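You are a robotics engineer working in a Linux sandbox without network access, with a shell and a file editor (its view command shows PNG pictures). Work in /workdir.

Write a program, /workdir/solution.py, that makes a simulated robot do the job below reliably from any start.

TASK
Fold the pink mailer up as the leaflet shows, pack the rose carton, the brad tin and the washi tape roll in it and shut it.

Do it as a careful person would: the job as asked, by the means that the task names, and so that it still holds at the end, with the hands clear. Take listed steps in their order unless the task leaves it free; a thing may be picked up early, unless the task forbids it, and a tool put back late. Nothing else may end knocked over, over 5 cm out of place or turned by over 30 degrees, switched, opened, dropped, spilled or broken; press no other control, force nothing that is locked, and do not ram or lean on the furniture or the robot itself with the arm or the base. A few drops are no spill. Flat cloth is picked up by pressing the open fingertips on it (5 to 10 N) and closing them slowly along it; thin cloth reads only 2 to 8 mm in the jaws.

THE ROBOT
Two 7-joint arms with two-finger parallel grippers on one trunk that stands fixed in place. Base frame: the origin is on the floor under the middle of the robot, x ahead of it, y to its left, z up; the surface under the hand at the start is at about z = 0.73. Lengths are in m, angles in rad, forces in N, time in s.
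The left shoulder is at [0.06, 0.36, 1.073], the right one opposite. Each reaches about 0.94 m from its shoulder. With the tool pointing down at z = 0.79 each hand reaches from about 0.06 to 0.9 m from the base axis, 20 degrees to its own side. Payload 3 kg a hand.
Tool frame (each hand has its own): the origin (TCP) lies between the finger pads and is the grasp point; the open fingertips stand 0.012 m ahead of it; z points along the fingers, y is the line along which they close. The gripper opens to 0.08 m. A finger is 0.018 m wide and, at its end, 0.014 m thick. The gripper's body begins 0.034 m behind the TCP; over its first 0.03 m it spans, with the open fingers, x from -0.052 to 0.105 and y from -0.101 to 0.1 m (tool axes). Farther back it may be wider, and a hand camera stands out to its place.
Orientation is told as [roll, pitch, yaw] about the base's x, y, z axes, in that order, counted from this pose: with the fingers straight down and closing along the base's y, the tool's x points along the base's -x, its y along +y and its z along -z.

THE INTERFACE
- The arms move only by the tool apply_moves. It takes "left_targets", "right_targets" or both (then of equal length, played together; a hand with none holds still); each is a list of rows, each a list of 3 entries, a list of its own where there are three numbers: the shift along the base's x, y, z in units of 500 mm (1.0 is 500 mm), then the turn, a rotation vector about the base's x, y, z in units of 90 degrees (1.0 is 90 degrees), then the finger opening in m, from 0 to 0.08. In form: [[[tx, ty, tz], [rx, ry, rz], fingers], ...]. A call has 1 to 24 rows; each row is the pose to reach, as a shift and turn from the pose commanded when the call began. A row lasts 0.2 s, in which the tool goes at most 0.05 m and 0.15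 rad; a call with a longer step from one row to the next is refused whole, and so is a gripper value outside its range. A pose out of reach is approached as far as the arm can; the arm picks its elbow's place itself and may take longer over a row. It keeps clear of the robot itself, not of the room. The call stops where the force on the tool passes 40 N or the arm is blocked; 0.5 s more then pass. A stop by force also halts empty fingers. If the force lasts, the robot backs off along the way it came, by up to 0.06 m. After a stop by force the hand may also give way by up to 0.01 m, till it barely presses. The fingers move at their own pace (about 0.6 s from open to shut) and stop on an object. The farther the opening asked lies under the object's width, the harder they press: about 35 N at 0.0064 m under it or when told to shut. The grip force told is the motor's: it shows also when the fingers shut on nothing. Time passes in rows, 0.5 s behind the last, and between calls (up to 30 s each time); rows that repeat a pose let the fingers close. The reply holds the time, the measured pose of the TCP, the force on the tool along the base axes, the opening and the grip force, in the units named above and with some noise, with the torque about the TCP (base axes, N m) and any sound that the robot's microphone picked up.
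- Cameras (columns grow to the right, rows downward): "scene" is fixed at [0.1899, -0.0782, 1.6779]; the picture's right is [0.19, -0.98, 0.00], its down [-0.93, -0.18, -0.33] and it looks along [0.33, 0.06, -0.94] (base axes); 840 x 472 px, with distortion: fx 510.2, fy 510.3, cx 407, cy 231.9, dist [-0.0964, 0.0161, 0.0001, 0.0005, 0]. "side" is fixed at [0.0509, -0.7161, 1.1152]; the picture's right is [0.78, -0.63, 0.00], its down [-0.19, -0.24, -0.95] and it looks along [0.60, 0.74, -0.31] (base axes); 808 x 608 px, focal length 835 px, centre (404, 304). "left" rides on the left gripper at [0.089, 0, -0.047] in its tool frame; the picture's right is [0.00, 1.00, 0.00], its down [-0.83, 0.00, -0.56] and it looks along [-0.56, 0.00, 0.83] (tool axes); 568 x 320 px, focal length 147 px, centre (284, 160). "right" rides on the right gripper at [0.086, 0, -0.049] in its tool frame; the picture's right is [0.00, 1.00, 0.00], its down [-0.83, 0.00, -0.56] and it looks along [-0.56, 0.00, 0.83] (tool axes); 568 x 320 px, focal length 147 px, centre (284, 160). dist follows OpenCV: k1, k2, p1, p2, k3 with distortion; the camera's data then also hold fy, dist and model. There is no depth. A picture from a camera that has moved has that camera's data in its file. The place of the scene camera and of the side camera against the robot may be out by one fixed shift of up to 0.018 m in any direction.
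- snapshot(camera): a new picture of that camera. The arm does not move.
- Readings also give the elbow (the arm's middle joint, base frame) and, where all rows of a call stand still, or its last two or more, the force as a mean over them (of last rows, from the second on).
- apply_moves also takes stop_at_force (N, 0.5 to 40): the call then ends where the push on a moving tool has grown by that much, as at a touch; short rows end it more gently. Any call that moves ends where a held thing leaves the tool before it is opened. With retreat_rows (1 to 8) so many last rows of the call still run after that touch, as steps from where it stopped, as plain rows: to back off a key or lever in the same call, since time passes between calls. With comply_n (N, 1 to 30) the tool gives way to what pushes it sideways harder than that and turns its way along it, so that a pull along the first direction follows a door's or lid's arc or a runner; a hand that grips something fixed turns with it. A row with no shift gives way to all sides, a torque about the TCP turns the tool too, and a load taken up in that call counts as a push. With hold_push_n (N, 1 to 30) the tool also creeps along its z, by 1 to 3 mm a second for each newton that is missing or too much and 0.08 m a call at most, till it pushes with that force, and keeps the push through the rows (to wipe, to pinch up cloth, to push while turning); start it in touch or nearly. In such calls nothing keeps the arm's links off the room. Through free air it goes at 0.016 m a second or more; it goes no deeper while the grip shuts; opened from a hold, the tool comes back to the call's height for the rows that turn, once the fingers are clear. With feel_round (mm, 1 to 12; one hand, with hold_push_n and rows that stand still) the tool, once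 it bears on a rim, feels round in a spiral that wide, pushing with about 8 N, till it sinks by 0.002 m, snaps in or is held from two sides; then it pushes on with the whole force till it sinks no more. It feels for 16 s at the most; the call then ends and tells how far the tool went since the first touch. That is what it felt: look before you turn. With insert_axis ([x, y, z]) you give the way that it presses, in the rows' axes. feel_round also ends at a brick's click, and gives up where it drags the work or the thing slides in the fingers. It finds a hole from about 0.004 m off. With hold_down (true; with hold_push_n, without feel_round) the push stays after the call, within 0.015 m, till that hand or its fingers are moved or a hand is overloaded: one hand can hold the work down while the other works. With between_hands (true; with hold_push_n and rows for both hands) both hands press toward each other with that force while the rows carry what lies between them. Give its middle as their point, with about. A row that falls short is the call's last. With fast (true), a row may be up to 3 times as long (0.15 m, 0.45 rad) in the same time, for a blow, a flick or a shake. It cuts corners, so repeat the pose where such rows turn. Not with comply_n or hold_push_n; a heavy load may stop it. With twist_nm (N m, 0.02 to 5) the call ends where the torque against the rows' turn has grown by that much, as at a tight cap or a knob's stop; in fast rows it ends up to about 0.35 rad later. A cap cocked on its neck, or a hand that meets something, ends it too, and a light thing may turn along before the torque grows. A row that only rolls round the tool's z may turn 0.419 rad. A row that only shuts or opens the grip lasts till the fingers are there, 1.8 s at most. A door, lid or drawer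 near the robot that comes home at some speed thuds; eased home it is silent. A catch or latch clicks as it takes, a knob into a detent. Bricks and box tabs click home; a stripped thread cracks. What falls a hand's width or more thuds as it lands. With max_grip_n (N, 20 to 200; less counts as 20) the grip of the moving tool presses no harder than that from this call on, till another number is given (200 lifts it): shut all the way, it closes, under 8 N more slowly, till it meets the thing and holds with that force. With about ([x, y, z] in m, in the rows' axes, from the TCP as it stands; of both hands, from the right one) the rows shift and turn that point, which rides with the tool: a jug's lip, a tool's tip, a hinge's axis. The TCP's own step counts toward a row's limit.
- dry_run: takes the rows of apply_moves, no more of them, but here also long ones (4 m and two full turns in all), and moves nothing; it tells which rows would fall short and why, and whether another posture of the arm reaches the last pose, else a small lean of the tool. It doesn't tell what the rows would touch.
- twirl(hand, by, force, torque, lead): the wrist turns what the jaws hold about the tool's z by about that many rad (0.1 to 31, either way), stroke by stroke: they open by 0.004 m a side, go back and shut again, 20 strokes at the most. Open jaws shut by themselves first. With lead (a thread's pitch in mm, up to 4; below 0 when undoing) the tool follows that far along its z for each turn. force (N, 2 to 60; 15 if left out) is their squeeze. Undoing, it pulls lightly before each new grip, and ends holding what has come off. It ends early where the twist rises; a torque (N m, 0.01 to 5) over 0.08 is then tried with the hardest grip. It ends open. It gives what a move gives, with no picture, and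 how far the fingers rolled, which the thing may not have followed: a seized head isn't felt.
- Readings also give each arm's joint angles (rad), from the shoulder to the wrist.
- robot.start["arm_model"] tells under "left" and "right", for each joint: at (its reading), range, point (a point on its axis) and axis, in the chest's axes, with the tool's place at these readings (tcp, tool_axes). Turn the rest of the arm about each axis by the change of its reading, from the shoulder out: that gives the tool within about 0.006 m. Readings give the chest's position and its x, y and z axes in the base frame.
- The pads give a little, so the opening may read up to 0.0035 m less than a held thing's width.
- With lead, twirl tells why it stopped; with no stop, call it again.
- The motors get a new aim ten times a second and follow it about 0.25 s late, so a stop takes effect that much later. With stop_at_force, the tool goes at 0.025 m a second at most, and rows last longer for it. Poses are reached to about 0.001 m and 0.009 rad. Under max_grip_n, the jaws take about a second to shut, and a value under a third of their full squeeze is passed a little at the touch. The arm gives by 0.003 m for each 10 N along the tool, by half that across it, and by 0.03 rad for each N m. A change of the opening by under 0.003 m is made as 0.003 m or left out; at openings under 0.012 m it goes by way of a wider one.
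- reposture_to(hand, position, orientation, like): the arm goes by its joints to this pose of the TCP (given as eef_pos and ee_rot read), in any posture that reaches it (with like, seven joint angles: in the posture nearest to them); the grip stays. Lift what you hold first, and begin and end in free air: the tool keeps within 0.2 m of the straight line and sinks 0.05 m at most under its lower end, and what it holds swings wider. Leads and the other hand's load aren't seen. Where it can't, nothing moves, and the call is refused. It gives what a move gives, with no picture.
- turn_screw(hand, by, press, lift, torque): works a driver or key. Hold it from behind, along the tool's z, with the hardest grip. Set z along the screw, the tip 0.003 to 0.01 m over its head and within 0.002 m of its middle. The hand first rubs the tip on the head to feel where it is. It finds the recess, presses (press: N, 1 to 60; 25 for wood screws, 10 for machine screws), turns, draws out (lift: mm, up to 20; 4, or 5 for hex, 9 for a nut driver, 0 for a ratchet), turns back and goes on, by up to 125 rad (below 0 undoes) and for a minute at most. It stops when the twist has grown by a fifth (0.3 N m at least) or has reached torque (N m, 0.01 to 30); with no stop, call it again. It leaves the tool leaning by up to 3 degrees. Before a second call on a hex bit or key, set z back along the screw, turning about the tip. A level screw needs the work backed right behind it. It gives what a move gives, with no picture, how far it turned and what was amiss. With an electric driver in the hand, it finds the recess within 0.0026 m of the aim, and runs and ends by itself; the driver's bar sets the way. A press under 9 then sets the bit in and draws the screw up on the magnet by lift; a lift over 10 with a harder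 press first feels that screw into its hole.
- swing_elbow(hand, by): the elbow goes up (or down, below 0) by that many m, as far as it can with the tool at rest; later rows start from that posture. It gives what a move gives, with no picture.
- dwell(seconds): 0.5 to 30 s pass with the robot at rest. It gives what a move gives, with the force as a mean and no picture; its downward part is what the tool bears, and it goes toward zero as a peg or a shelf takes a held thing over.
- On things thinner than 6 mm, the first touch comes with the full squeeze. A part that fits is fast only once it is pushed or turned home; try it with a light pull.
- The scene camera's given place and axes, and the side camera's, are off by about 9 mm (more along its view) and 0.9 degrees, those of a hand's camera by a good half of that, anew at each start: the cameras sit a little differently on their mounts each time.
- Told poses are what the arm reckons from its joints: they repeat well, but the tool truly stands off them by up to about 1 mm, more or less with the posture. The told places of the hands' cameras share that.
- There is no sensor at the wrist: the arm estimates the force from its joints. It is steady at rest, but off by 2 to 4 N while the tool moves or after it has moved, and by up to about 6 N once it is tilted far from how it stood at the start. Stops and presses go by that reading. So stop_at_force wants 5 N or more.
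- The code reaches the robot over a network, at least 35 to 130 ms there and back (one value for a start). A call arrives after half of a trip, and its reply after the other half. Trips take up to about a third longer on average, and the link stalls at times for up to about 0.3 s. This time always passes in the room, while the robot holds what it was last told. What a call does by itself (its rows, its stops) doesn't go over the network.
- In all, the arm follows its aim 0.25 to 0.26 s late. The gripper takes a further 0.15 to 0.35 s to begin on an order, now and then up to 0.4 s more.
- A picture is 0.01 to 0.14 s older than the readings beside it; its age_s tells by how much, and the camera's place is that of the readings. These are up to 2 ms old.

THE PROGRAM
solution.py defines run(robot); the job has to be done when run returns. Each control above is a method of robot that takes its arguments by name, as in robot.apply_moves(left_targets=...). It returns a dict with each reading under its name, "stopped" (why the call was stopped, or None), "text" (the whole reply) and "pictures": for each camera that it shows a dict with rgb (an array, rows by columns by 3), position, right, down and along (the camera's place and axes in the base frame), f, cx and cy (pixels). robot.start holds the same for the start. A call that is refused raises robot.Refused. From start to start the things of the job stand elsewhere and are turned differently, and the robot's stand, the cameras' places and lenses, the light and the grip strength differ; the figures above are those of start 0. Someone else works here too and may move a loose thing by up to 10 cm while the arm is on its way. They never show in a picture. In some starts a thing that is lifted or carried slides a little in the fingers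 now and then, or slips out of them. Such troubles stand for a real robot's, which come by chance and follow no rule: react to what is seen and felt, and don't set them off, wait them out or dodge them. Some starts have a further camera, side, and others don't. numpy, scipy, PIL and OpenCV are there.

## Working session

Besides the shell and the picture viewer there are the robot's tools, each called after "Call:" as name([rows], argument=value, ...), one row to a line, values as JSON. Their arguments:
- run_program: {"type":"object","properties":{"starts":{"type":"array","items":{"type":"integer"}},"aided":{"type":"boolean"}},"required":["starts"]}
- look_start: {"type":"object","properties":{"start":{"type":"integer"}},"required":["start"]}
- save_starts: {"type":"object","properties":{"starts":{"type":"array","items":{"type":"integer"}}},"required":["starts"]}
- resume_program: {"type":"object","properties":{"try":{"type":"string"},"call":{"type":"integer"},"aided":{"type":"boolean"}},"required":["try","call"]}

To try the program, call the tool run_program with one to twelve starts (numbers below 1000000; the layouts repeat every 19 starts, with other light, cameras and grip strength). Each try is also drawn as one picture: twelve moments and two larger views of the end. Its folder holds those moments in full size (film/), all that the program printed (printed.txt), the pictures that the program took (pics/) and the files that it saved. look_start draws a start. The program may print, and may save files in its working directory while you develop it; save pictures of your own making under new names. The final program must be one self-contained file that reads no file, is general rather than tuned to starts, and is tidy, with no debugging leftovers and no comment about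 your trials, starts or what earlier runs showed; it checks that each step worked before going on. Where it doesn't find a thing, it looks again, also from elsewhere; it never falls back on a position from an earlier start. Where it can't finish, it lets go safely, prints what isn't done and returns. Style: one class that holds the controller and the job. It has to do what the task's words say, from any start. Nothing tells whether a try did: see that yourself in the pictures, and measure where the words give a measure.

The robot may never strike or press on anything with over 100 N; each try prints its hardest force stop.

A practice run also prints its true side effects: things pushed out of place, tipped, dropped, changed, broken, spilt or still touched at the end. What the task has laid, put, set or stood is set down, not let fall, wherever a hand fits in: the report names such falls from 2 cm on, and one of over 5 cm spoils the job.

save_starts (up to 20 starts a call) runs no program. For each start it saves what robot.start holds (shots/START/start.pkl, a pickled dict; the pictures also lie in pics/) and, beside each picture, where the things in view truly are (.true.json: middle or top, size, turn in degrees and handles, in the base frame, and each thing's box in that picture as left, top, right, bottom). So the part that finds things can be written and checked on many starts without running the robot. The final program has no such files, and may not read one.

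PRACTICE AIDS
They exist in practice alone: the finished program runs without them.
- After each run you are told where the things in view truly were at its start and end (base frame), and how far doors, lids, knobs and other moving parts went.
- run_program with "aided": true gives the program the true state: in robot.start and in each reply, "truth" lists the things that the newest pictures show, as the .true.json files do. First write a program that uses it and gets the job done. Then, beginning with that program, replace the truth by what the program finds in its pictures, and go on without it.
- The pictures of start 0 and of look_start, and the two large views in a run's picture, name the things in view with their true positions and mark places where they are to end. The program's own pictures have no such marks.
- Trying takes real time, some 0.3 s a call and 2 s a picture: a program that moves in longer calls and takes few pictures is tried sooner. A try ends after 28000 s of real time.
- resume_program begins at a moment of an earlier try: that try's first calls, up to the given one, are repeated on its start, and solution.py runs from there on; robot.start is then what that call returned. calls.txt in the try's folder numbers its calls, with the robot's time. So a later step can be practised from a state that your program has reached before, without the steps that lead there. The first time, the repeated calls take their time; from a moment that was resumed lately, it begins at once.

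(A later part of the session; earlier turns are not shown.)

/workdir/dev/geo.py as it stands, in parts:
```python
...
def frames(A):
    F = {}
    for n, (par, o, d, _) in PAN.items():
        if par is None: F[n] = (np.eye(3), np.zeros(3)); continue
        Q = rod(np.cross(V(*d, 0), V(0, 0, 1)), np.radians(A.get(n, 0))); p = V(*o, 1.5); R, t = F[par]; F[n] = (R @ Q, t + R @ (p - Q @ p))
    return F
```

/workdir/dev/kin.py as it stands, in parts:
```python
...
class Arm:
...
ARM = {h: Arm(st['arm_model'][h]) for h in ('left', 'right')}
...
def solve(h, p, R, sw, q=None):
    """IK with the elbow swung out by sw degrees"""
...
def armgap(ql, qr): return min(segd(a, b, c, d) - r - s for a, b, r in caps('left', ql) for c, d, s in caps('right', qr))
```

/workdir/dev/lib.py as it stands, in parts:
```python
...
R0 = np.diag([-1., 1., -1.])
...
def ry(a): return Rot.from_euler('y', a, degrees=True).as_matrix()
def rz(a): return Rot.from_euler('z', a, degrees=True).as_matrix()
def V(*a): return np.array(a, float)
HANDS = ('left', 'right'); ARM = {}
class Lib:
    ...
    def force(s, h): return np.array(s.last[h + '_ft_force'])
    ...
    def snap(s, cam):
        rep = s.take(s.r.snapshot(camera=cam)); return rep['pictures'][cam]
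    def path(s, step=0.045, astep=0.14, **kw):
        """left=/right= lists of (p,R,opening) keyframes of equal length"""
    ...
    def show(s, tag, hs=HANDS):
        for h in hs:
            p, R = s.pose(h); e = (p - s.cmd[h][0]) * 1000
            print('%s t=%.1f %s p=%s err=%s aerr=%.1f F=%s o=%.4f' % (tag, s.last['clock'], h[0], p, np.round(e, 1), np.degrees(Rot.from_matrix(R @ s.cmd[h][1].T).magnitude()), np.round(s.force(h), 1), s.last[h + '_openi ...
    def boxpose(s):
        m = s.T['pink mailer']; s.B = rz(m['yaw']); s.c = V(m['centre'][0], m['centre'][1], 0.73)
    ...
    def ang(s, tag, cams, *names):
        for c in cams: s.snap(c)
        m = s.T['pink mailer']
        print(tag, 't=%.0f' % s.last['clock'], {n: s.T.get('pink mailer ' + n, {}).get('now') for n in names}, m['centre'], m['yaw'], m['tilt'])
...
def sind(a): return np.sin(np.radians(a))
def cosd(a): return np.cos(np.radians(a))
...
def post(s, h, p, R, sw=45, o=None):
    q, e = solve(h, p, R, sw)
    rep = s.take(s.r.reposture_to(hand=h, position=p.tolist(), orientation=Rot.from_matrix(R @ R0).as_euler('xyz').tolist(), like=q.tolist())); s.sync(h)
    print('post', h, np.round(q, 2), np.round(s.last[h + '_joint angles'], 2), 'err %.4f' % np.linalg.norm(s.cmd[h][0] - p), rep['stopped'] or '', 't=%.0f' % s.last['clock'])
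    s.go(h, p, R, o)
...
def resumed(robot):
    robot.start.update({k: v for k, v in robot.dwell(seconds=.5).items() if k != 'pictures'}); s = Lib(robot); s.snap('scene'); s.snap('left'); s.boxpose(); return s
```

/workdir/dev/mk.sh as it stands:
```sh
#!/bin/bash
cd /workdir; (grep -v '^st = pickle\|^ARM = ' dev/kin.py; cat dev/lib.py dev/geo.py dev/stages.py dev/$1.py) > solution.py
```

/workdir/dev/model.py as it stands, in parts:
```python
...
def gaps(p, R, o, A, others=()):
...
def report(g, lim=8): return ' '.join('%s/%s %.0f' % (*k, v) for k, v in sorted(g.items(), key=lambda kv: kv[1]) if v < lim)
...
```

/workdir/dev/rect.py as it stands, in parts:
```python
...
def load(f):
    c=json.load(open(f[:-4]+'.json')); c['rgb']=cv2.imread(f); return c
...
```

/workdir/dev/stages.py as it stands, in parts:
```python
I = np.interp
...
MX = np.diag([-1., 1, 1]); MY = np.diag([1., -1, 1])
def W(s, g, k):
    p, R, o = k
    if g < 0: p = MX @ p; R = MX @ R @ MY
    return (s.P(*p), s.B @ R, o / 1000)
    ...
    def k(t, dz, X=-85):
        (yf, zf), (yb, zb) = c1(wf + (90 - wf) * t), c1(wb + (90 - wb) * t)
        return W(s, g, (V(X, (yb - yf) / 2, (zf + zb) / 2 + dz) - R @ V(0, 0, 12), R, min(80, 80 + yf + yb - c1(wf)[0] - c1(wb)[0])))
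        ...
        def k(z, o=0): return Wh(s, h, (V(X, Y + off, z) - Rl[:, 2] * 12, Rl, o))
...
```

Call:
resume_program(try="034_start13", call=411, aided=true)

```text
start 13: the program ran to its end; ended at 596 s after 85 calls; force stops 0; side effects: none; picture: runs/036_start13/film.png
truly, at the start (base frame, m): pink mailer middle [0.475, -0.059, 0.731], turned -173.0 degrees; rose carton middle [0.489, 0.405, 0.746], turned -5.0 degrees; pink mailer inside top [0.476, -0.063, 0.733], turned -173.0 degrees; brad tin middle [0.471, 0.317, 0.746], turned -11.0 degrees; washi tape roll middle [0.454, 0.229, 0.746], turned -11.0 degrees; small project board middle [0.471, 0.317, 0.733], turned -11.0 degrees; pink mailer right outer wall middle [0.366, -0.072, 0.731], turned to -0.0 degrees (shut 90.0, open 0.0); pink mailer right front ear middle [0.365, 0.005, 0.731], turned to -0.0 degrees (shut 90.0, open 0.0); pink mailer right wall top middle [0.336, -0.076, 0.731], turned to -0.0 degrees (shut 90.0, open 0.0); pink mailer front wall middle [0.466, 0.018, 0.731], turned to 0.0 degrees (shut 90.0, open 0.0); pink mailer right back ear middle [0.383, -0.147, 0.731], turned to 0.0 degrees (shut 90.0, open 0.0); pink mailer right inner wall middle [0.307, -0.079, 0.731], turned to -0.0 degrees (shut 90.0, open 0.0); pink mailer back wall middle [0.484, -0.137, 0.731], turned to -0.0 degrees (shut 90.0, open 0.0); pink mailer left outer wall middle [0.584, -0.046, 0.731], turned to -0.0 degrees (shut 90.0, open 0.0); pink mailer left front ear middle [0.568, 0.029, 0.731], turned to -0.0 degrees (shut 90.0, open 0.0); pink mailer right lid wing middle [0.403, -0.224, 0.731], turned to 0.0 degrees (shut 90.0, open 0.0)
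truly, at the end (base frame, m): pink mailer middle [0.486, -0.062, 0.731], turned -88.0 degrees; rose carton middle [0.505, -0.017, 0.743], turned 1.0 degrees; pink mailer inside top [0.49, -0.061, 0.733], turned -88.0 degrees; brad tin middle [0.51, -0.082, 0.743], turned -9.0 degrees; washi tape roll middle [0.466, -0.062, 0.743], turned -4.0 degrees; pink mailer left lid wing middle [0.513, 0.022, 0.833], turned to 54.9 degrees (shut 90.0, open 0.0); pink mailer right lid wing middle [0.518, -0.144, 0.833], turned to 55.0 degrees (shut 90.0, open 0.0); pink mailer right wall top middle [0.488, -0.142, 0.785], turned to 88.5 degrees (shut 90.0, open 0.0); pink mailer left wall top middle [0.483, 0.019, 0.784], turned to 92.0 degrees (shut 90.0, open 0.0); pink mailer right outer wall middle [0.488, -0.145, 0.758], turned to 89.5 degrees (shut 90.0, open 0.0); pink mailer left outer wall middle [0.483, 0.022, 0.758], turned to 89.5 degrees (shut 90.0, open 0.0); pink mailer right inner wall middle [0.488, -0.138, 0.759], turned to 90.8 degrees (shut 90.0, open 0.0); pink mailer left inner wall middle [0.483, 0.015, 0.759], turned to 87.3 degrees (shut 90.0, open 0.0); pink mailer tuck flap middle [0.509, -0.061, 0.899], turned to 44.2 degrees (shut 90.0, open 0.0); pink mailer lid middle [0.531, -0.06, 0.834], turned to 4.0 degrees (shut 90.0, open 0.0); small project board middle [0.471, 0.317, 0.733], turned -11.0 degrees
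truly, parts that move: pink mailer right outer wall turns from 90 (shut) to 0 (open) degrees: -0 at the start, -0 to 89.8 on the way, 89.5 at the end; pink mailer right front ear turns from 90 (shut) to 0 (open) degrees: -0 at the start, -0 to 89.4 on the way, 89.4 at the end; pink mailer right wall top turns from 90 (shut) to 0 (open) degrees: -0 at the start, -0 to 89.9 on the way, 88.5 at the end; pink mailer front wall turns from 90 (shut) to 0 (open) degrees: 0 at the start, 0 to 89.6 on the way, 89.6 at the end; pink mailer right back ear turns from 90 (shut) to 0 (open) degrees: 0 at the start, 0 to 89.5 on the way, 89.5 at the end; pink mailer right inner wall turns from 90 (shut) to 0 (open) degrees: -0 at the start, -0 to 91.1 on the way, 90.8 at the end; pink mailer back wall turns from 90 (shut) to 0 (open) degrees: -0 at the start, -0 to 91.4 on the way, 91.4 at the end; pink mailer left outer wall turns from 90 (shut) to 0 (open) degrees: -0 at the start, -0 to 89.6 on the way, 89.5 at the end
 {'lid': -24.3, 'tuck flap': 1.2, 'left lid wing': 47.6, 'right lid wing': 47.2} [0.493, -0.061, 0.732] -90.0 0
post left [-0.08  0.78  0.93  1.49 -0.5   1.3  -0.66] [-0.09  0.78  0.94  1.5  -0.51  1.3  -0.66] err 0.0006  t=556
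pinched t=561 {'lid': -20.5, 'tuck flap': 2.1, 'left lid wing': 47.5, 'right lid wing': 47.2} [0.492, -0.062, 0.732] -90.0 0
90 t=564 {'lid': -56.8, 'tuck flap': 89.9, 'left lid wing': 47.5, 'right lid wing': 47.2} [0.492, -0.062, 0.732] -90.0 0
 t=564.2 l p=[ 0.6094 -0.0372  0.8718] err=[ 0.4 -0.2  2. ] aerr=0.3 F=[ 2.6 -0.4  3.5] o=0.0029
 t=564.2 r p=[ 0.47   -0.1416  0.7748] err=[-0.   0.2 -0.2] aerr=0.1 F=[-0.6 -1.1  2.1] o=0.0096
rel t=567 {'lid': -30.8, 'tuck flap': 44.5, 'left lid wing': 47.5, 'right lid wing': 47.2} [0.493, -0.062, 0.732] -90.0 0
post right [-0.95  0.81  1.08  2.2  -0.17  0.51 -0.95] [-0.94  0.81  1.08  2.2  -0.16  0.51 -0.97] err 0.0003  t=577
post left [-0.65  0.84  1.02  2.12 -0.23  0.4  -0.73] [-0.65  0.84  1.02  2.12 -0.22  0.41 -0.74] err 0.0005  t=580
near t=583 {'lid': -30.8, 'tuck flap': 44.5, 'left lid wing': 47.5, 'right lid wing': 47.2} [0.492, -0.061, 0.731] -90.0 0
in t=586 {'lid': -27.7, 'tuck flap': 44.5, 'left lid wing': 98.9, 'right lid wing': 94.4} [0.493, -0.062, 0.731] -89.0 0
 t=585.7 l p=[0.5682 0.0282 0.8622] err=[0.2 0.5 0.5] aerr=0.4 F=[ 1.7  4.1 -0.9] o=0.0000
 t=585.7 r p=[ 0.5678 -0.1503  0.8625] err=[-0.2 -0.6  0.8] aerr=0.3 F=[-0.2 -2.   0.9] o=0.0000
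5 t=588 {'lid': 0.8, 'tuck flap': 44.5, 'left lid wing': 96.9, 'right lid wing': 96.5} [0.489, -0.062, 0.731] -89.0 0
 t=588.3 l p=[0.521  0.0278 0.8501] err=[-0.5  0.1 -0.2] aerr=0.4 F=[3.1 4.5 2.1] o=0.0000
 t=588.3 r p=[ 0.5217 -0.1499  0.8506] err=[ 0.2 -0.2  0.3] aerr=0.4 F=[ 0.6 -1.3  1.7] o=0.0000
35 t=591 {'lid': 26.5, 'tuck flap': 44.5, 'left lid wing': 96.3, 'right lid wing': 96.2} [0.488, -0.061, 0.731] -89.0 0
 t=590.8 l p=[0.4931 0.0279 0.8267] err=[-0.6  0.2 -0.3] aerr=0.4 F=[ 1.3  3.4 -1.8] o=0.0000
 t=590.8 r p=[ 0.4939 -0.1499  0.827 ] err=[ 0.2 -0.2  0. ] aerr=0.3 F=[ 0.7 -2.6  0.7] o=0.0000
60 t=593 {'lid': 28.2, 'tuck flap': 44.5, 'left lid wing': 88.0, 'right lid wing': 84.4} [0.487, -0.061, 0.731] -89.0 0
 t=593.4 l p=[0.4817 0.0278 0.7992] err=[-0.4  0.1  0.3] aerr=0.6 F=[0.6 3.  2.5] o=0.0000
 t=593.4 r p=[ 0.4819 -0.1501  0.7989] err=[-0.2 -0.4  0. ] aerr=0.1 F=[ 0.3 -2.5  0.2] o=0.0000
rel t=596 {'lid': 4.0, 'tuck flap': 44.2, 'left lid wing': 54.9, 'right lid wing': 55.0} [0.486, -0.062, 0.731] -88.0 0
```

```bash
cd /workdir && ls runs/036_start13/pics | grep png | tail -19 | tr '\n' ' '; cat runs/036_start13/calls.txt | tail -40 | tr '\n' ';'; python3 -c "
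import cv2,numpy as np,glob
f=sorted(glob.glob('runs/036_start13/pics/*_right.png'))[-6:]
im=[cv2.imread(n) for n in f]
cv2.imwrite('v/a.png',np.vstack([np.hstack(im[:2]),np.hstack(im[2:4]),np.hstack(im[4:])]))"
```

```text
523_scene.png 529_scene.png 530_left.png 531_right.png 533_scene.png 534_left.png 535_right.png 537_scene.png 538_left.png 539_right.png 541_scene.png 542_left.png 543_right.png 545_scene.png 546_left.png 547_right.png 549_scene.png 550_left.png 551_right.png 457 560.8 s apply_moves;458 560.9 s snapshot;459 561.0 s snapshot;460 564.2 s apply_moves;461 564.3 s snapshot;462 564.4 s snapshot;463 567.4 s apply_moves;464 567.5 s snapshot;465 567.6 s snapshot;466 569.2 s apply_moves;467 573.1 s apply_moves;468 573.2 s snapshot;469 576.8 s reposture_to;470 578.1 s apply_moves;471 580.3 s reposture_to;472 581.6 s apply_moves;473 583.0 s apply_moves;474 583.1 s snapshot;475 583.2 s snapshot;476 583.3 s snapshot;477 585.7 s apply_moves;478 585.9 s snapshot;479 586.0 s snapshot;480 586.1 s snapshot;481 588.3 s apply_moves;482 588.4 s snapshot;483 588.5 s snapshot;484 588.6 s snapshot;485 590.8 s apply_moves;486 590.9 s snapshot;487 591.0 s snapshot;488 591.1 s snapshot;489 593.4 s apply_moves;490 593.5 s snapshot;491 593.6 s snapshot;492 593.7 s snapshot;493 595.9 s apply_moves;494 596.0 s snapshot;495 596.1 s snapshot;496 596.2 s snapshot;
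```

View /workdir/v/a.png

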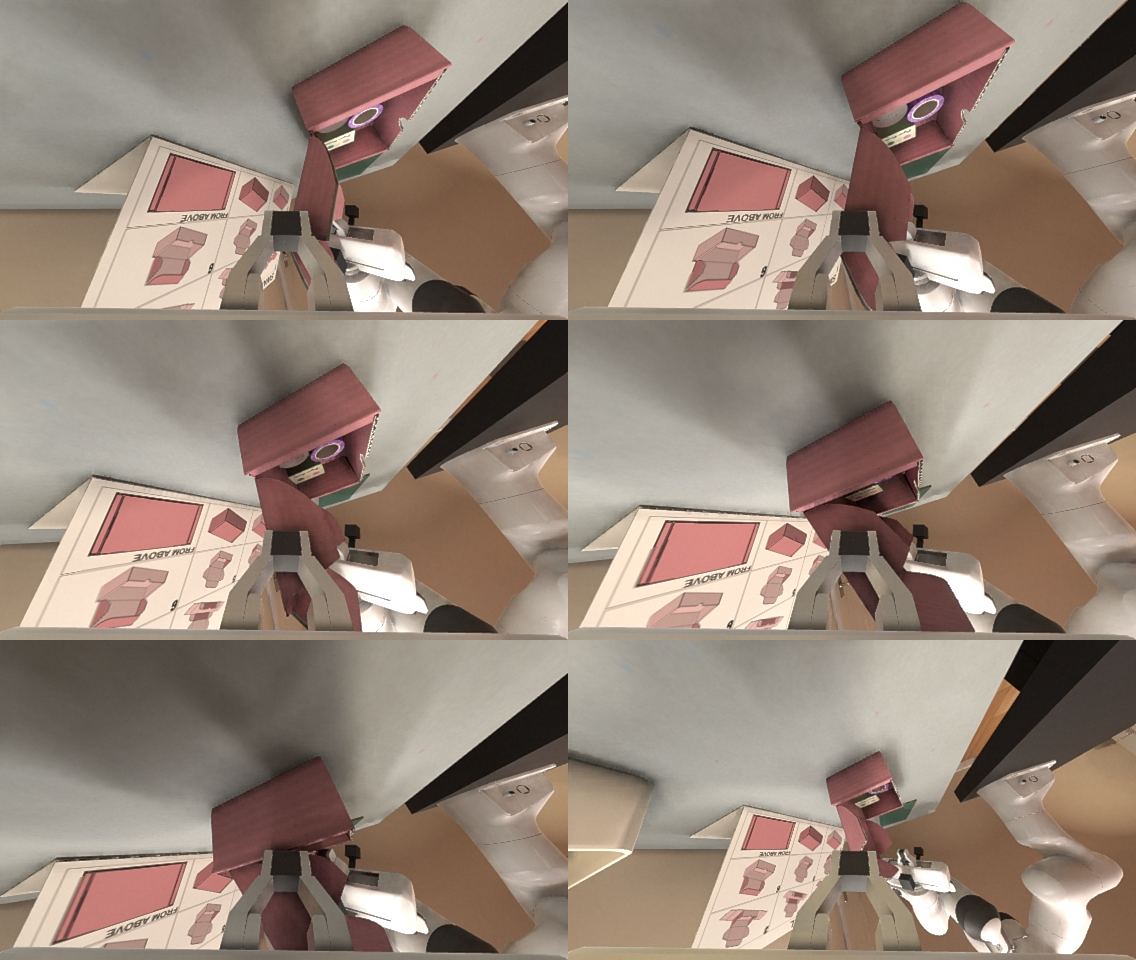

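```bash
cd /workdir
cat >> dev/stages.py <<'E'
def corner(l, e, d, off=0, psi=60, o=29):
    """one finger on the wing's outer face, the other behind the lid"""
    F = frames({'back': 90, 'lid': l, 'wingR': e}); Rl = F['lid'][0]; Rw, t = F['wingR']; tau = I(l, [-28, 45], [58, 38])
    y = V(cosd(psi), 0, sind(psi)); z = cosd(tau) * V(-sind(psi), 0, cosd(psi)) - sind(tau) * V(0, 1, 0); y = -y
    R = Rl @ np.c_[np.cross(y, z), y, z]; n = Rw[:, 2] @ R
    tip = V(-8.5, -o / 2, 12); p = Rw @ V(96, 104.4 + d, -off) + t - R @ tip
    return p - Rw[:, 2] * max(0, -14 * n[1]), R, o
def lower_lid(s, l0):
    s.snap('scene'); s.boxpose(); N = ('lid', 'tuck flap', 'left lid wing', 'right lid wing'); k = corner
    def both(ks, **kw): return s.path(right=[W(s, 1, x) for x in ks], left=[W(s, -1, x) for x in ks], **kw)
    for h, g in (('right', 1), ('left', -1)): p, Q, o = W(s, g, k(l0, 45, 72, 60)); s.post(h, p + V(0, 0, .03), Q, 40, o)
    both([k(l0, 45, 72, 15), k(l0, 45, 72, 2)], step=.02); s.ang('near', ['scene', 'left', 'right'], *N)
    both([k(l0, e, I(e, [60, 96], [72, 70])) for e in np.linspace(45, 96, 10)[1:]]); s.ang('in', ['scene', 'left', 'right'], *N); s.show(''); a = l0
    for b in (5, 25, 35, 48): both([k(l, 96, I(l, [l0, 5], [70, 63])) for l in np.linspace(a, b, 7)[1:]]); a = b; s.ang(str(b), ['scene', 'left', 'right'], *N); s.show('')
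E
cat > dev/t8.py <<'E'
import sys; sys.path.insert(0,'/workdir/dev')
import model; from model import gaps, report
src=''.join(l for l in open('/workdir/dev/kin.py') if not l.startswith(('st = ','ARM = ')))+open('/workdir/dev/lib.py').read()+open('/workdir/dev/geo.py').read()+open('/workdir/dev/stages.py').read()
exec(src); ARM.update({h: Arm(m) for h, m in pickle.load(open('/workdir/shots/0/start.pkl', 'rb'))['arm_model'].items()})
BOX={'back':90,'front':90,'outerR':90,'topR':90,'innerR':90,'outerL':90,'topL':90,'innerL':90,'fearR':90,'bearR':90,'fearL':90,'bearL':90}
class S: pass
def mk(x,y,yaw): s=S(); s.B=rz(yaw); s.c=V(x,y,.73); s.P=lambda *p: s.c+s.B@V(*p)/1000; return s
def mirror(k): return MX@k[0],MX@k[1]@MY,k[2]
E
cat > /tmp/a.py <<'E'
exec(open('/workdir/dev/t8.py').read())
s=mk(.49,-.06,-90)
for l,e in ((-30,45),(-30,70),(-30,96),(5,96),(35,96),(48,96)):
    A=dict(BOX,lid=l,wingR=e,wingL=e,tuck=45); k=corner(l,e,66)
    q=[solve(h,*W(s,g,k)[:2],40)[0] for h,g in (('left',-1),('right',1))]
    print(l,e,k[1][:,0].round(2),k[1][:,2].round(2), report(gaps(*k,A,[mirror(k)]),12), q[0].round(2), q[1].round(2), round(armgap(*q),3))
E
python3 /tmp/a.py
```

```text
-30 45 [-0.73 -0.1   0.67] [-0.46 -0.65 -0.6 ] f-/wingR -8 f+/lid 3 f+/wingR 6 f+/tuck 11 [-0.26  1.05  0.83  1.51  0.08  1.32  1.59] [-0.52  0.99  0.87  1.65 -0.    1.39  1.5 ] 0.196
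-30 70 [-0.73 -0.1   0.67] [-0.46 -0.65 -0.6 ] f-/wingR -8 f+/lid -4 cam/hand 1 f+/tuck 1 f+/wingR 4 body/tuck 8 [-0.26  1.03  0.84  1.53  0.09  1.31  1.61] [-0.52  0.97  0.89  1.68  0.01  1.37  1.51] 0.174
-30 96 [-0.73 -0.1   0.67] [-0.46 -0.65 -0.6 ] cam/hand -10 f-/wingR -7 f+/lid -5 body/tuck -1 f+/tuck -1 f+/wingR 7 f-/tuck 8 body/lid 9 [-0.23  1.04  0.84  1.52  0.1   1.3   1.62] [-0.5   0.97  0.89  1.69  0.02  1.36  1.52] 0.153
5 96 [-0.65 -0.43  0.62] [-0.57 -0.26 -0.78] f-/wingR -6 f+/lid -5 f+/tuck 2 body/tuck 6 f+/wingR 7 cam/hand 10 body/lid 11 [-0.51  0.83  1.05  2.14 -0.04  0.55  1.42] [-0.85  0.79  1.13  2.28 -0.07  0.64  1.28] 0.187
35 96 [-0.57 -0.7   0.43] [-0.66  0.06 -0.75] f-/wingR -5 f+/lid -3 f+/tuck 4 f+/wingR 7 body/tuck 12 [-0.54  0.86  0.94  2.39 -0.77 -0.05  1.71] [-0.9   0.75  1.2   2.59  0.36  0.04  0.57] 0.212
48 96 [-0.53 -0.79  0.3 ] [-0.68  0.19 -0.7 ] f-/wingR -5 f+/lid -3 f+/tuck 5 f+/wingR 7 [-0.41  0.9   0.95  2.03 -3.05 -0.08 -2.37] [-0.84  0.83  0.92  2.64 -0.66 -0.25  1.21] 0.223
```

```bash
cd /workdir && sed -i 's/ - sind(tau) \* V(0, 1, 0); y = -y/ - sind(tau) * V(0, 1, 0)/; s/tip = V(-8.5, -o \/ 2, 12)/tip = V(-8.5, o \/ 2, 12)/; s/max(0, -14 \* n\[1\])/max(0, 14 * n[1])/' dev/stages.py && python3 /tmp/a.py
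```

```text
-30 45 [ 0.73  0.1  -0.67] [-0.46 -0.65 -0.6 ] f+/wingR -0 f-/lid 11 f-/wingR 11 [-0.28  1.06  0.82  1.52  0.07  1.32 -1.57] [-0.53  1.    0.86  1.65 -0.02  1.39 -1.66] 0.221
-30 70 [ 0.73  0.1  -0.67] [-0.46 -0.65 -0.6 ] f+/wingR -0 f-/lid 1 f-/wingR 4 [-0.27  1.04  0.83  1.54  0.08  1.3  -1.55] [-0.53  0.99  0.87  1.68 -0.01  1.37 -1.65] 0.199
-30 96 [ 0.73  0.1  -0.67] [-0.46 -0.65 -0.6 ] f-/lid -0 f+/wingR -0 f-/wingR 7 body/tuck 8 f-/tuck 9 body/lid 9 [-0.25  1.05  0.83  1.53  0.09  1.3  -1.55] [-0.51  0.99  0.87  1.68  0.    1.36 -1.64] 0.178
5 96 [ 0.65  0.43 -0.62] [-0.57 -0.26 -0.78] f-/lid -0 f+/wingR -0 f-/wingR 7 body/lid 11 [-0.51  0.85  1.02  2.13 -0.04  0.55 -1.75] [-0.84  0.8   1.1   2.26 -0.07  0.65 -1.89] 0.209
35 96 [ 0.57  0.7  -0.43] [-0.66  0.06 -0.75] f-/lid -0 f+/wingR -0 f-/wingR 7 [-0.53  0.85  0.97  2.41 -0.32 -0.06 -1.83] [-0.89  0.76  1.16  2.56  0.35  0.06 -2.59] 0.224
48 96 [ 0.53  0.79 -0.3 ] [-0.68  0.19 -0.7 ] f-/lid -0 f+/wingR -0 f-/wingR 7 f+/outerR 11 f+/topR 11 [-0.44  0.94  0.91  2.01 -2.85 -0.1   0.51] [-0.78  0.94  0.87  2.19 -2.46 -0.2  -0.15] 0.241
```

```bash
cd /workdir && cat > dev/e23.py <<'E'
def run(robot):
    s = resumed(robot); L = lambda: s.T['pink mailer lid']['now']
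    lower_lid(s, L())
E
dev/mk.sh e23
```

```text
(no output)
```

Call:
resume_program(try="036_start13", call=467, aided=true)

```text
start 13: the program ran to its end; ended at 597 s after 32 calls; force stops 2, the hardest at 40 N; side effects: swap box right dust is still touched; swap box left dust is still touched; picture: runs/037_start13/film.png
truly, at the start (base frame, m): pink mailer middle [0.475, -0.059, 0.731], turned -173.0 degrees; rose carton middle [0.489, 0.405, 0.746], turned -5.0 degrees; pink mailer inside top [0.476, -0.063, 0.733], turned -173.0 degrees; brad tin middle [0.471, 0.317, 0.746], turned -11.0 degrees; washi tape roll middle [0.454, 0.229, 0.746], turned -11.0 degrees; small project board middle [0.471, 0.317, 0.733], turned -11.0 degrees; pink mailer right outer wall middle [0.366, -0.072, 0.731], turned to -0.0 degrees (shut 90.0, open 0.0); pink mailer right front ear middle [0.365, 0.005, 0.731], turned to -0.0 degrees (shut 90.0, open 0.0); pink mailer right wall top middle [0.336, -0.076, 0.731], turned to -0.0 degrees (shut 90.0, open 0.0); pink mailer front wall middle [0.466, 0.018, 0.731], turned to 0.0 degrees (shut 90.0, open 0.0); pink mailer right back ear middle [0.383, -0.147, 0.731], turned to 0.0 degrees (shut 90.0, open 0.0); pink mailer right inner wall middle [0.307, -0.079, 0.731], turned to -0.0 degrees (shut 90.0, open 0.0); pink mailer back wall middle [0.484, -0.137, 0.731], turned to -0.0 degrees (shut 90.0, open 0.0); pink mailer left outer wall middle [0.584, -0.046, 0.731], turned to -0.0 degrees (shut 90.0, open 0.0); pink mailer left front ear middle [0.568, 0.029, 0.731], turned to -0.0 degrees (shut 90.0, open 0.0); pink mailer right lid wing middle [0.403, -0.224, 0.731], turned to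 0.0 degrees (shut 90.0, open 0.0)
truly, at the end (base frame, m): pink mailer middle [0.409, -0.061, 0.731], turned -91.0 degrees; rose carton middle [0.429, -0.016, 0.743], turned -2.0 degrees; pink mailer inside top [0.413, -0.061, 0.733], turned -91.0 degrees; brad tin middle [0.432, -0.083, 0.743], turned -11.0 degrees; washi tape roll middle [0.386, -0.061, 0.743], turned -6.0 degrees; pink mailer left lid wing middle [0.467, 0.023, 0.837], turned to 47.7 degrees (shut 90.0, open 0.0); pink mailer right lid wing middle [0.464, -0.147, 0.837], turned to 46.5 degrees (shut 90.0, open 0.0); pink mailer lid middle [0.478, -0.062, 0.831], turned to -22.5 degrees (shut 90.0, open 0.0); pink mailer left wall top middle [0.411, 0.019, 0.784], turned to 92.0 degrees (shut 90.0, open 0.0); pink mailer right wall top middle [0.408, -0.141, 0.785], turned to 88.5 degrees (shut 90.0, open 0.0); pink mailer left inner wall middle [0.411, 0.015, 0.759], turned to 87.3 degrees (shut 90.0, open 0.0); pink mailer left outer wall middle [0.411, 0.022, 0.758], turned to 89.5 degrees (shut 90.0, open 0.0); pink mailer back wall middle [0.46, -0.062, 0.758], turned to 91.1 degrees (shut 90.0, open 0.0); pink mailer tuck flap middle [0.487, -0.062, 0.898], turned to 44.5 degrees (shut 90.0, open 0.0); pink mailer right inner wall middle [0.408, -0.138, 0.759], turned to 90.8 degrees (shut 90.0, open 0.0); pink mailer right outer wall middle [0.408, -0.145, 0.758], turned to 89.5 degrees (shut 90.0, open 0.0)
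truly, parts that move: pink mailer right outer wall turns from 90 (shut) to 0 (open) degrees: -0 at the start, -0 to 89.8 on the way, 89.5 at the end; pink mailer right front ear turns from 90 (shut) to 0 (open) degrees: -0 at the start, -0 to -0 on the way, -0 at the end; pink mailer right wall top turns from 90 (shut) to 0 (open) degrees: -0 at the start, -0 to 89.9 on the way, 88.5 at the end; pink mailer front wall turns from 90 (shut) to 0 (open) degrees: 0 at the start, 0 to 89.6 on the way, 89.6 at the end; pink mailer right back ear turns from 90 (shut) to 0 (open) degrees: 0 at the start, 0 to 0 on the way, 0 at the end; pink mailer right inner wall turns from 90 (shut) to 0 (open) degrees: -0 at the start, -0 to 91.1 on the way, 90.8 at the end; pink mailer back wall turns from 90 (shut) to 0 (open) degrees: -0 at the start, -0 to 91.4 on the way, 91.1 at the end; pink mailer left outer wall turns from 90 (shut) to 0 (open) degrees: -0 at the start, -0 to 89.6 on the way, 89.5 at the end
post right [-0.5   1.06  0.82  1.43 -0.04  1.56 -1.68] [-0.5   1.05  0.81  1.43 -0.02  1.56 -1.69] err 0.0005  t=579
post left [-0.28  1.11  0.8   1.33  0.05  1.49 -1.58] [-0.3   1.07  0.82  1.36  0.04  1.47 -1.56] err 0.0158 stopped (left hand): the force on the tool passed its limit at 40 N (the readings are from after the stop); the commanded pose is now the measured one t=583
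   STOP stopped in row 1 (left hand): the force on the tool passed its limit at 40 N (the readings are from after the stop); the commanded pose is now the measured one
near t=586 {'lid': -30.8, 'tuck flap': 44.5, 'left lid wing': 47.5, 'right lid wing': 47.2} [0.492, -0.061, 0.731] -90.0 0
in t=588 {'lid': -23.4, 'tuck flap': 44.4, 'left lid wing': 58.9, 'right lid wing': 49.8} [0.471, -0.06, 0.732] -92.0 0
 t=588.3 l p=[0.5781 0.0152 0.8521] err=[-0.1  0.7  0.3] aerr=0.2 F=[0.6 6.2 0.7] o=0.0300
 t=588.3 r p=[ 0.579  -0.1367  0.8519] err=[ 0.8 -0.2  0.1] aerr=0.5 F=[ 1.6 -1.8  0. ] o=0.0286
5 t=590 {'lid': -18.9, 'tuck flap': 44.3, 'left lid wing': 55.6, 'right lid wing': 49.3} [0.439, -0.06, 0.732] -92.0 0
 t=590.4 l p=[0.533  0.0166 0.8508] err=[-0.4  1.5  0.6] aerr=0.4 F=[ 0.5  2.3 -3.2] o=0.0300
 t=590.4 r p=[ 0.5336 -0.1374  0.851 ] err=[ 0.2 -0.3  0.8] aerr=0.6 F=[ 0.9 -1.4 -0.4] o=0.0286
25 t=593 {'lid': -21.0, 'tuck flap': 45.6, 'left lid wing': 49.9, 'right lid wing': 47.3} [0.422, -0.061, 0.731] -91.0 0
 t=592.6 l p=[0.5116 0.0163 0.8425] err=[-0.6  1.   0.9] aerr=0.4 F=[ 1.3  2.4 -0.8] o=0.0300
 t=592.6 r p=[ 0.5127 -0.1369  0.8421] err=[0.5 0.4 0.5] aerr=0.5 F=[ 0.2 -1.2  1. ] o=0.0286
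35 t=595 {'lid': -24.0, 'tuck flap': 44.5, 'left lid wing': 47.6, 'right lid wing': 47.3} [0.418, -0.062, 0.731] -91.0 0
 t=594.7 l p=[0.5022 0.0161 0.8346] err=[-1.   0.7 -0.2] aerr=0.4 F=[ 1.   0.1 -0.4] o=0.0298
 t=594.7 r p=[ 0.5032 -0.1371  0.8348] err=[0.  0.3 0. ] aerr=0.3 F=[ 0.3 -0.8 -0.4] o=0.0286
48 t=597 {'lid': -22.5, 'tuck flap': 44.5, 'left lid wing': 47.7, 'right lid wing': 46.5} [0.409, -0.061, 0.731] -91.0 0
 t=596.9 l p=[0.4927 0.0157 0.8243] err=[-0.7  0.2  0.3] aerr=0.3 F=[1.  2.1 0.2] o=0.0298
 t=596.9 r p=[ 0.4936 -0.137   0.8238] err=[ 0.2  0.5 -0.2] aerr=0.4 F=[ 1.4 -0.1 -0.4] o=0.0286
```

```bash
cd /workdir
python3 - <<'E'
s=open('dev/stages.py').read()
a=s.index('def corner(')
b=s.index('def lower_lid'); 
s=s[:b]+'''def clampkey(l, e, x=0, d=55, o=26):
    R = ry(35) @ rz(-2) @ rz(180) @ R0; root = V(73.5, 51.5 - d * sind(l), 54.4 + d * cosd(l))
    p = root + V(42 * cosd(e) - x, 42 * (1 - sind(e)), 0)
    return p - R @ V(-8.7, -o / 2 - 6, 11.7), R, o
def lower_lid(s, l0, e0=50):
    s.snap('scene'); s.boxpose(); N = ('lid', 'tuck flap', 'left lid wing', 'right lid wing'); k = clampkey
    def both(ks, **kw): return s.path(right=[W(s, 1, x) for x in ks], left=[W(s, -1, x) for x in ks], **kw)
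    for h, g in (('right', 1), ('left', -1)): p, Q, o = W(s, g, k(l0, e0, -60)); s.post(h, p + V(0, 0, .03), Q, 40, o)
    both([k(l0, e0, -15), k(l0, e0, -3)], step=.02); s.ang('near', ['scene', 'left', 'right'], *N); f0 = [s.force(h) for h in HANDS]
    both([k(l0, e) for e in np.linspace(e0, 87, 8)]); s.ang('in', ['scene', 'left', 'right'], *N); s.show(''); a = l0
    for x in np.arange(-1, 5, .75):
        both([k(l0, 90, x)]); f = ((s.force('right') - f0[1]) - (s.force('left') - f0[0])) @ s.B[:, 0] / 2; print(x, round(f, 1))
        if f > 9: break
    for b in (20, 35, 48, 62): both([k(l, 90, x, I(l, [l0, l0 + 10], [55, 54])) for l in np.linspace(a, b, 7)[1:]]); a = b; s.ang(str(b), ['scene', 'left', 'right'], *N); s.show('')
    p, Q, o = k(62, 90, x, 54); both([(p + V(12, 0, 0), Q, o), (p + V(110, 0, 90), Q, o)], step=.02); s.ang('rel', ['scene', 'left', 'right'], *N)
'''
open('dev/stages.py','w').write(s)
E
cat > /tmp/a.py <<'E'
exec(open('/workdir/dev/t8.py').read())
s=mk(.49,-.06,-90)
for l,e in ((4,50),(4,70),(4,90),(20,90),(35,90),(48,90),(62,90)):
    A=dict(BOX,lid=l,wingR=e,wingL=e,tuck=45); k=clampkey(l,e)
    q=[solve(h,*W(s,g,k)[:2],40)[0] for h,g in (('left',-1),('right',1))]
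    print(l,e, report(gaps(*k,A,[mirror(k)]),12), q[0].round(2), q[1].round(2), round(armgap(*q),3))
E
python3 /tmp/a.py; dev/mk.sh e23
```

```text
4 50 f+/wingR -1 [-0.64  0.83  1.02  2.34 -0.43  0.19 -0.97] [-0.99  0.78  1.12  2.47 -0.26  0.29 -1.3 ] 0.286
4 70 f+/wingR -2 f-/wingR 12 [-0.61  0.83  1.02  2.34 -0.47  0.17 -0.9 ] [-0.97  0.78  1.12  2.48 -0.29  0.26 -1.26] 0.261
4 90 f+/wingR -2 f-/lid -0 f-/wingR -0 [-0.58  0.84  1.01  2.32 -0.51  0.17 -0.85] [-0.93  0.78  1.11  2.48 -0.31  0.24 -1.21] 0.232
20 90 f+/wingR -1 f-/lid -0 f-/wingR -0 [-0.58  0.84  1.    2.36 -0.58  0.14 -0.78] [-0.95  0.78  1.11  2.52 -0.34  0.21 -1.19] 0.232
35 90 f+/wingR -1 f-/wingR -0 f-/lid -0 [-0.58  0.85  0.98  2.38 -0.67  0.11 -0.71] [-0.95  0.78  1.1   2.56 -0.38  0.18 -1.17] 0.232
48 90 f+/wingR -1 f-/lid -0 f-/wingR -0 [-0.57  0.86  0.95  2.39 -0.76  0.09 -0.64] [-0.94  0.79  1.07  2.58 -0.42  0.14 -1.14] 0.232
62 90 f+/wingR -1 f-/wingR -1 f-/lid -0 f+/lid 8 f+/tuck 11 [-0.55  0.88  0.92  2.38 -0.87  0.07 -0.55] [-0.91  0.8   1.03  2.59 -0.47  0.11 -1.11] 0.232
```

Call:
resume_program(try="036_start13", call=496, aided=true)

```text
start 13: the program ran to its end; ended at 625 s after 44 calls; force stops 0; side effects: none; picture: runs/038_start13/film.png
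truly, at the start (base frame, m): pink mailer middle [0.475, -0.059, 0.731], turned -173.0 degrees; rose carton middle [0.489, 0.405, 0.746], turned -5.0 degrees; pink mailer inside top [0.476, -0.063, 0.733], turned -173.0 degrees; brad tin middle [0.471, 0.317, 0.746], turned -11.0 degrees; washi tape roll middle [0.454, 0.229, 0.746], turned -11.0 degrees; small project board middle [0.471, 0.317, 0.733], turned -11.0 degrees; pink mailer right outer wall middle [0.366, -0.072, 0.731], turned to -0.0 degrees (shut 90.0, open 0.0); pink mailer right front ear middle [0.365, 0.005, 0.731], turned to -0.0 degrees (shut 90.0, open 0.0); pink mailer right wall top middle [0.336, -0.076, 0.731], turned to -0.0 degrees (shut 90.0, open 0.0); pink mailer front wall middle [0.466, 0.018, 0.731], turned to 0.0 degrees (shut 90.0, open 0.0); pink mailer right back ear middle [0.383, -0.147, 0.731], turned to 0.0 degrees (shut 90.0, open 0.0); pink mailer right inner wall middle [0.307, -0.079, 0.731], turned to -0.0 degrees (shut 90.0, open 0.0); pink mailer back wall middle [0.484, -0.137, 0.731], turned to -0.0 degrees (shut 90.0, open 0.0); pink mailer left outer wall middle [0.584, -0.046, 0.731], turned to -0.0 degrees (shut 90.0, open 0.0); pink mailer left front ear middle [0.568, 0.029, 0.731], turned to -0.0 degrees (shut 90.0, open 0.0); pink mailer right lid wing middle [0.403, -0.224, 0.731], turned to 0.0 degrees (shut 90.0, open 0.0)
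truly, at the end (base frame, m): pink mailer middle [0.492, -0.055, 0.731], turned -93.0 degrees; rose carton middle [0.515, -0.011, 0.743], turned -3.0 degrees; brad tin middle [0.514, -0.08, 0.743], turned -14.0 degrees; washi tape roll middle [0.472, -0.055, 0.743], turned -9.0 degrees; pink mailer left lid wing middle [0.526, 0.024, 0.834], turned to 61.6 degrees (shut 90.0, open 0.0); pink mailer right lid wing middle [0.519, -0.139, 0.834], turned to 55.0 degrees (shut 90.0, open 0.0); pink mailer left wall top middle [0.496, 0.025, 0.784], turned to 92.0 degrees (shut 90.0, open 0.0); pink mailer right wall top middle [0.488, -0.135, 0.785], turned to 88.5 degrees (shut 90.0, open 0.0); pink mailer left outer wall middle [0.497, 0.029, 0.758], turned to 89.5 degrees (shut 90.0, open 0.0); pink mailer left inner wall middle [0.496, 0.021, 0.759], turned to 87.3 degrees (shut 90.0, open 0.0); pink mailer right outer wall middle [0.487, -0.138, 0.758], turned to 89.5 degrees (shut 90.0, open 0.0); pink mailer right inner wall middle [0.488, -0.131, 0.759], turned to 90.8 degrees (shut 90.0, open 0.0); pink mailer tuck flap middle [0.518, -0.056, 0.899], turned to 42.7 degrees (shut 90.0, open 0.0); pink mailer lid middle [0.539, -0.057, 0.834], turned to 4.2 degrees (shut 90.0, open 0.0); pink mailer front wall middle [0.44, -0.052, 0.758], turned to 89.6 degrees (shut 90.0, open 0.0); pink mailer back wall middle [0.543, -0.058, 0.758], turned to 90.5 degrees (shut 90.0, open 0.0)
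truly, parts that move: pink mailer right outer wall turns from 90 (shut) to 0 (open) degrees: -0 at the start, -0 to 89.5 on the way, 89.5 at the end; pink mailer right front ear turns from 90 (shut) to 0 (open) degrees: -0 at the start, -0 to 89.4 on the way, 89.4 at the end; pink mailer right wall top turns from 90 (shut) to 0 (open) degrees: -0 at the start, -0 to 88.5 on the way, 88.5 at the end; pink mailer front wall turns from 90 (shut) to 0 (open) degrees: 0 at the start, 0 to 89.6 on the way, 89.6 at the end; pink mailer right back ear turns from 90 (shut) to 0 (open) degrees: 0 at the start, 0 to 0 on the way, 0 at the end; pink mailer right inner wall turns from 90 (shut) to 0 (open) degrees: -0 at the start, -0 to 90.8 on the way, 90.8 at the end; pink mailer back wall turns from 90 (shut) to 0 (open) degrees: -0 at the start, -0 to 91.3 on the way, 90.5 at the end; pink mailer left outer wall turns from 90 (shut) to 0 (open) degrees: -0 at the start, -0 to 89.5 on the way, 89.5 at the end
post right [-1.23  0.74  1.25  2.48 -0.2   0.46 -1.45] [-1.23  0.74  1.25  2.48 -0.2   0.46 -1.45] err 0.0004  t=599
post left [-0.91  0.76  1.18  2.47 -0.37  0.24 -1.04] [-0.92  0.77  1.18  2.47 -0.39  0.25 -1.03] err 0.0004  t=602
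near t=604 {'lid': 4.0, 'tuck flap': 44.2, 'left lid wing': 54.9, 'right lid wing': 55.0} [0.486, -0.062, 0.731] -88.0 0
in t=607 {'lid': 3.0, 'tuck flap': 44.2, 'left lid wing': 89.3, 'right lid wing': 88.2} [0.484, -0.063, 0.731] -88.0 0
 t=606.9 l p=[0.5107 0.0273 0.8437] err=[-0.6 -0.6 -0.5] aerr=0.5 F=[ 1.1  1.7 -1.2] o=0.0259
 t=606.9 r p=[ 0.5176 -0.1509  0.8444] err=[ 0.1 -1.   0.2] aerr=0.4 F=[ 0.5 -1.   0. ] o=0.0259
-1.0 -0.5
-0.25 -0.0
0.5 1.3
1.25 3.2
2.0 3.2
2.75 1.1
3.5 -0.2
4.25 -0.3
20 t=616 {'lid': 5.8, 'tuck flap': 43.7, 'left lid wing': 107.5, 'right lid wing': 85.5} [0.5, -0.054, 0.731] -94.0 0
 t=615.6 l p=[0.4965 0.0218 0.8404] err=[-0.3  0.8  0.3] aerr=0.5 F=[ 1.9  4.  -0.7] o=0.0259
 t=615.6 r p=[ 0.5025 -0.1451  0.8407] err=[-0.1 -1.1  0.6] aerr=0.4 F=[ 0.5 -2.7 -0.7] o=0.0259
35 t=618 {'lid': 10.4, 'tuck flap': 42.7, 'left lid wing': 105.2, 'right lid wing': 86.8} [0.496, -0.055, 0.731] -93.0 0
 t=617.8 l p=[0.4838 0.0218 0.8338] err=[-0.6  1.3  0.2] aerr=0.5 F=[ 3.4  0.1 -0.4] o=0.0262
 t=617.8 r p=[ 0.4903 -0.1452  0.8334] err=[ 0.2 -0.8 -0.2] aerr=0.3 F=[ 0.7 -1.4 -1.6] o=0.0259
48 t=620 {'lid': 11.6, 'tuck flap': 42.7, 'left lid wing': 104.0, 'right lid wing': 86.7} [0.493, -0.056, 0.731] -92.0 0
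 t=619.9 l p=[0.4745 0.0208 0.8256] err=[-0.7  0.6  0.1] aerr=0.5 F=[0.9 0.6 0.5] o=0.0259
 t=619.9 r p=[ 0.4815 -0.1459  0.826 ] err=[ 0.5 -1.1  0.5] aerr=0.3 F=[ 2.8 -1.1  0.3] o=0.0259
62 t=622 {'lid': 9.7, 'tuck flap': 42.7, 'left lid wing': 90.4, 'right lid wing': 84.9} [0.492, -0.055, 0.731] -93.0 0
 t=622.0 l p=[0.4671 0.0203 0.815 ] err=[-0.6  0.4  0.3] aerr=0.5 F=[0.1 0.8 0.4] o=0.0259
 t=622.0 r p=[ 0.4734 -0.1461  0.8147] err=[-0.  -1.1 -0. ] aerr=0.3 F=[-0.3  0.3 -0.8] o=0.0259
rel t=624 {'lid': 4.2, 'tuck flap': 42.7, 'left lid wing': 61.6, 'right lid wing': 55.0} [0.492, -0.055, 0.731] -93.0 0
```

```bash
cd /workdir
python3 - <<'E'
s=open('dev/stages.py').read()
a=s.index('def clampkey(')
s=s[:a]+'''def lower_lid(s, l0):
    s.snap('scene'); s.boxpose(); N = ('lid', 'tuck flap', 'left lid wing', 'right lid wing')
    def k(l, e, d, out=0): p, R, o = corner(l, e, d, o=32); return p + V(out, 0, 0), R, o
    def both(ks, **kw): return s.path(right=[W(s, 1, x) for x in ks], left=[W(s, -1, x) for x in ks], **kw)
    for h, g in (('right', 1), ('left', -1)): p, Q, o = W(s, g, k(l0, 47, 74, 70)); s.post(h, p + V(0, 0, .02), Q, 40, o)
    both([k(l0, 47, 74, 15)], step=.02); both([k(l0, 47, 74)], step=.004); s.ang('near', ['scene', 'left', 'right'], *N)
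    both([k(l0, e, I(e, [60, 94], [74, 72])) for e in np.linspace(47, 94, 14)[1:]]); s.ang('in', ['scene', 'left', 'right'], *N); s.show(''); a = l0
    for b in (5, 25, 35, 48): both([k(l, 94, I(l, [l0, 5, 48], [72, 66, 60])) for l in np.linspace(a, b, 9)[1:]]); a = b; s.ang(str(b), ['scene', 'left', 'right'], *N); s.show('')
'''
s=s.replace('tau = I(l, [-28, 45], [58, 38])','tau = I(l, [-28, 45], [56, 30])')
open('dev/stages.py','w').write(s)
E
cat > /tmp/a.py <<'E'
exec(open('/workdir/dev/t8.py').read())
s=mk(.49,-.06,-90)
for l,e in ((-30,47),(-30,70),(-30,94),(5,94),(20,94),(35,94),(48,94)):
    A=dict(BOX,lid=l,wingR=e,wingL=e,tuck=45); k=corner(l,e,66,o=32)
    q=[solve(h,*W(s,g,k)[:2],40)[0] for h,g in (('left',-1),('right',1))]
    print(l,e,k[1][:,2].round(2), report(gaps(*k,A,[mirror(k)]),25), q[0].round(2), q[1].round(2), round(armgap(*q),3))
E
python3 /tmp/a.py; dev/mk.sh e23
```

```text
Traceback (most recent call last):
  File "/tmp/a.py", line 4, in <module>
    A=dict(BOX,lid=l,wingR=e,wingL=e,tuck=45); k=corner(l,e,66,o=32)
                                                 ^^^^^^
NameError: name 'corner' is not defined
```

```bash
cd /workdir && cat >> dev/stages.py <<'E'
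def corner(l, e, d, off=0, psi=60, o=29):
    """one finger on the wing's outer face, the other behind the lid"""
    F = frames({'back': 90, 'lid': l, 'wingR': e}); Rl = F['lid'][0]; Rw, t = F['wingR']; tau = I(l, [-28, 45], [56, 30])
    y = V(cosd(psi), 0, sind(psi)); z = cosd(tau) * V(-sind(psi), 0, cosd(psi)) - sind(tau) * V(0, 1, 0)
    R = Rl @ np.c_[np.cross(y, z), y, z]; n = Rw[:, 2] @ R
    tip = V(-8.5, o / 2, 12); p = Rw @ V(96, 104.4 + d, -off) + t - R @ tip
    return p - Rw[:, 2] * max(0, 14 * n[1]), R, o
E
python3 /tmp/a.py; dev/mk.sh e23
```

```text
-30 47 [-0.48 -0.66 -0.58] f+/wingR -0 f-/lid 12 f-/wingR 12 f+/lid 23 [-0.28  1.06  0.82  1.52  0.1   1.32 -1.58] [-0.53  1.01  0.85  1.64  0.01  1.39 -1.67] 0.225
-30 70 [-0.48 -0.66 -0.58] f+/wingR -0 f-/lid 4 f-/wingR 7 body/lid 16 f-/tuck 16 body/tuck 18 body/wingR 20 f+/lid 22 [-0.27  1.05  0.83  1.54  0.11  1.3  -1.57] [-0.53  1.    0.86  1.67  0.02  1.37 -1.66] 0.205
-30 94 [-0.48 -0.66 -0.58] f+/wingR -0 f-/lid 2 body/tuck 9 f-/wingR 10 body/lid 10 f-/tuck 12 body/wingR 15 body2/tuck 18 f+/lid 19 block/tuck 20 f+/tuck 21 [-0.25  1.05  0.83  1.53  0.12  1.3  -1.56] [-0.51  1.    0.87  1.67  0.03  1.36 -1.65] 0.185
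5 94 [-0.62 -0.3  -0.73] f+/wingR -0 f-/lid 2 f-/wingR 10 body/lid 13 body/tuck 15 body/wingR 17 f-/tuck 17 f+/lid 19 [-0.51  0.85  1.01  2.11  0.11  0.58 -1.88] [-0.83  0.81  1.07  2.23  0.05  0.69 -2.  ] 0.224
20 94 [-0.67 -0.15 -0.72] f+/wingR -0 f-/lid 2 f-/wingR 10 body/lid 15 body/wingR 18 body/tuck 18 f-/tuck 19 f+/lid 19 [-0.54  0.82  1.04  2.27  0.23  0.31 -2.16] [-0.89  0.79  1.12  2.4   0.16  0.44 -2.27] 0.221
35 94 [-0.72 -0.02 -0.69] f+/wingR -0 f-/lid 2 f-/wingR 10 body/lid 18 f+/lid 19 body/wingR 20 body/tuck 21 f-/tuck 21 f+/outerR 23 f+/topR 23 f+/innerR 25 [-0.5   0.8   1.08  2.33  0.76  0.11 -2.79] [-0.89  0.77  1.15  2.49  0.52  0.24 -2.78] 0.196
48 94 [-0.75  0.08 -0.66] f+/wingR -0 f-/lid 2 f+/topR 9 f+/outerR 9 f-/wingR 10 f+/innerR 13 f+/fearR 19 f+/lid 19 body/lid 20 body/wingR 21 body/tuck 23 f-/tuck 23 [-0.44  1.02  0.81  1.98 -2.36 -0.26 -0.08] [-0.87  0.97  0.81  2.46 -1.38 -0.16 -1.38] 0.259
```

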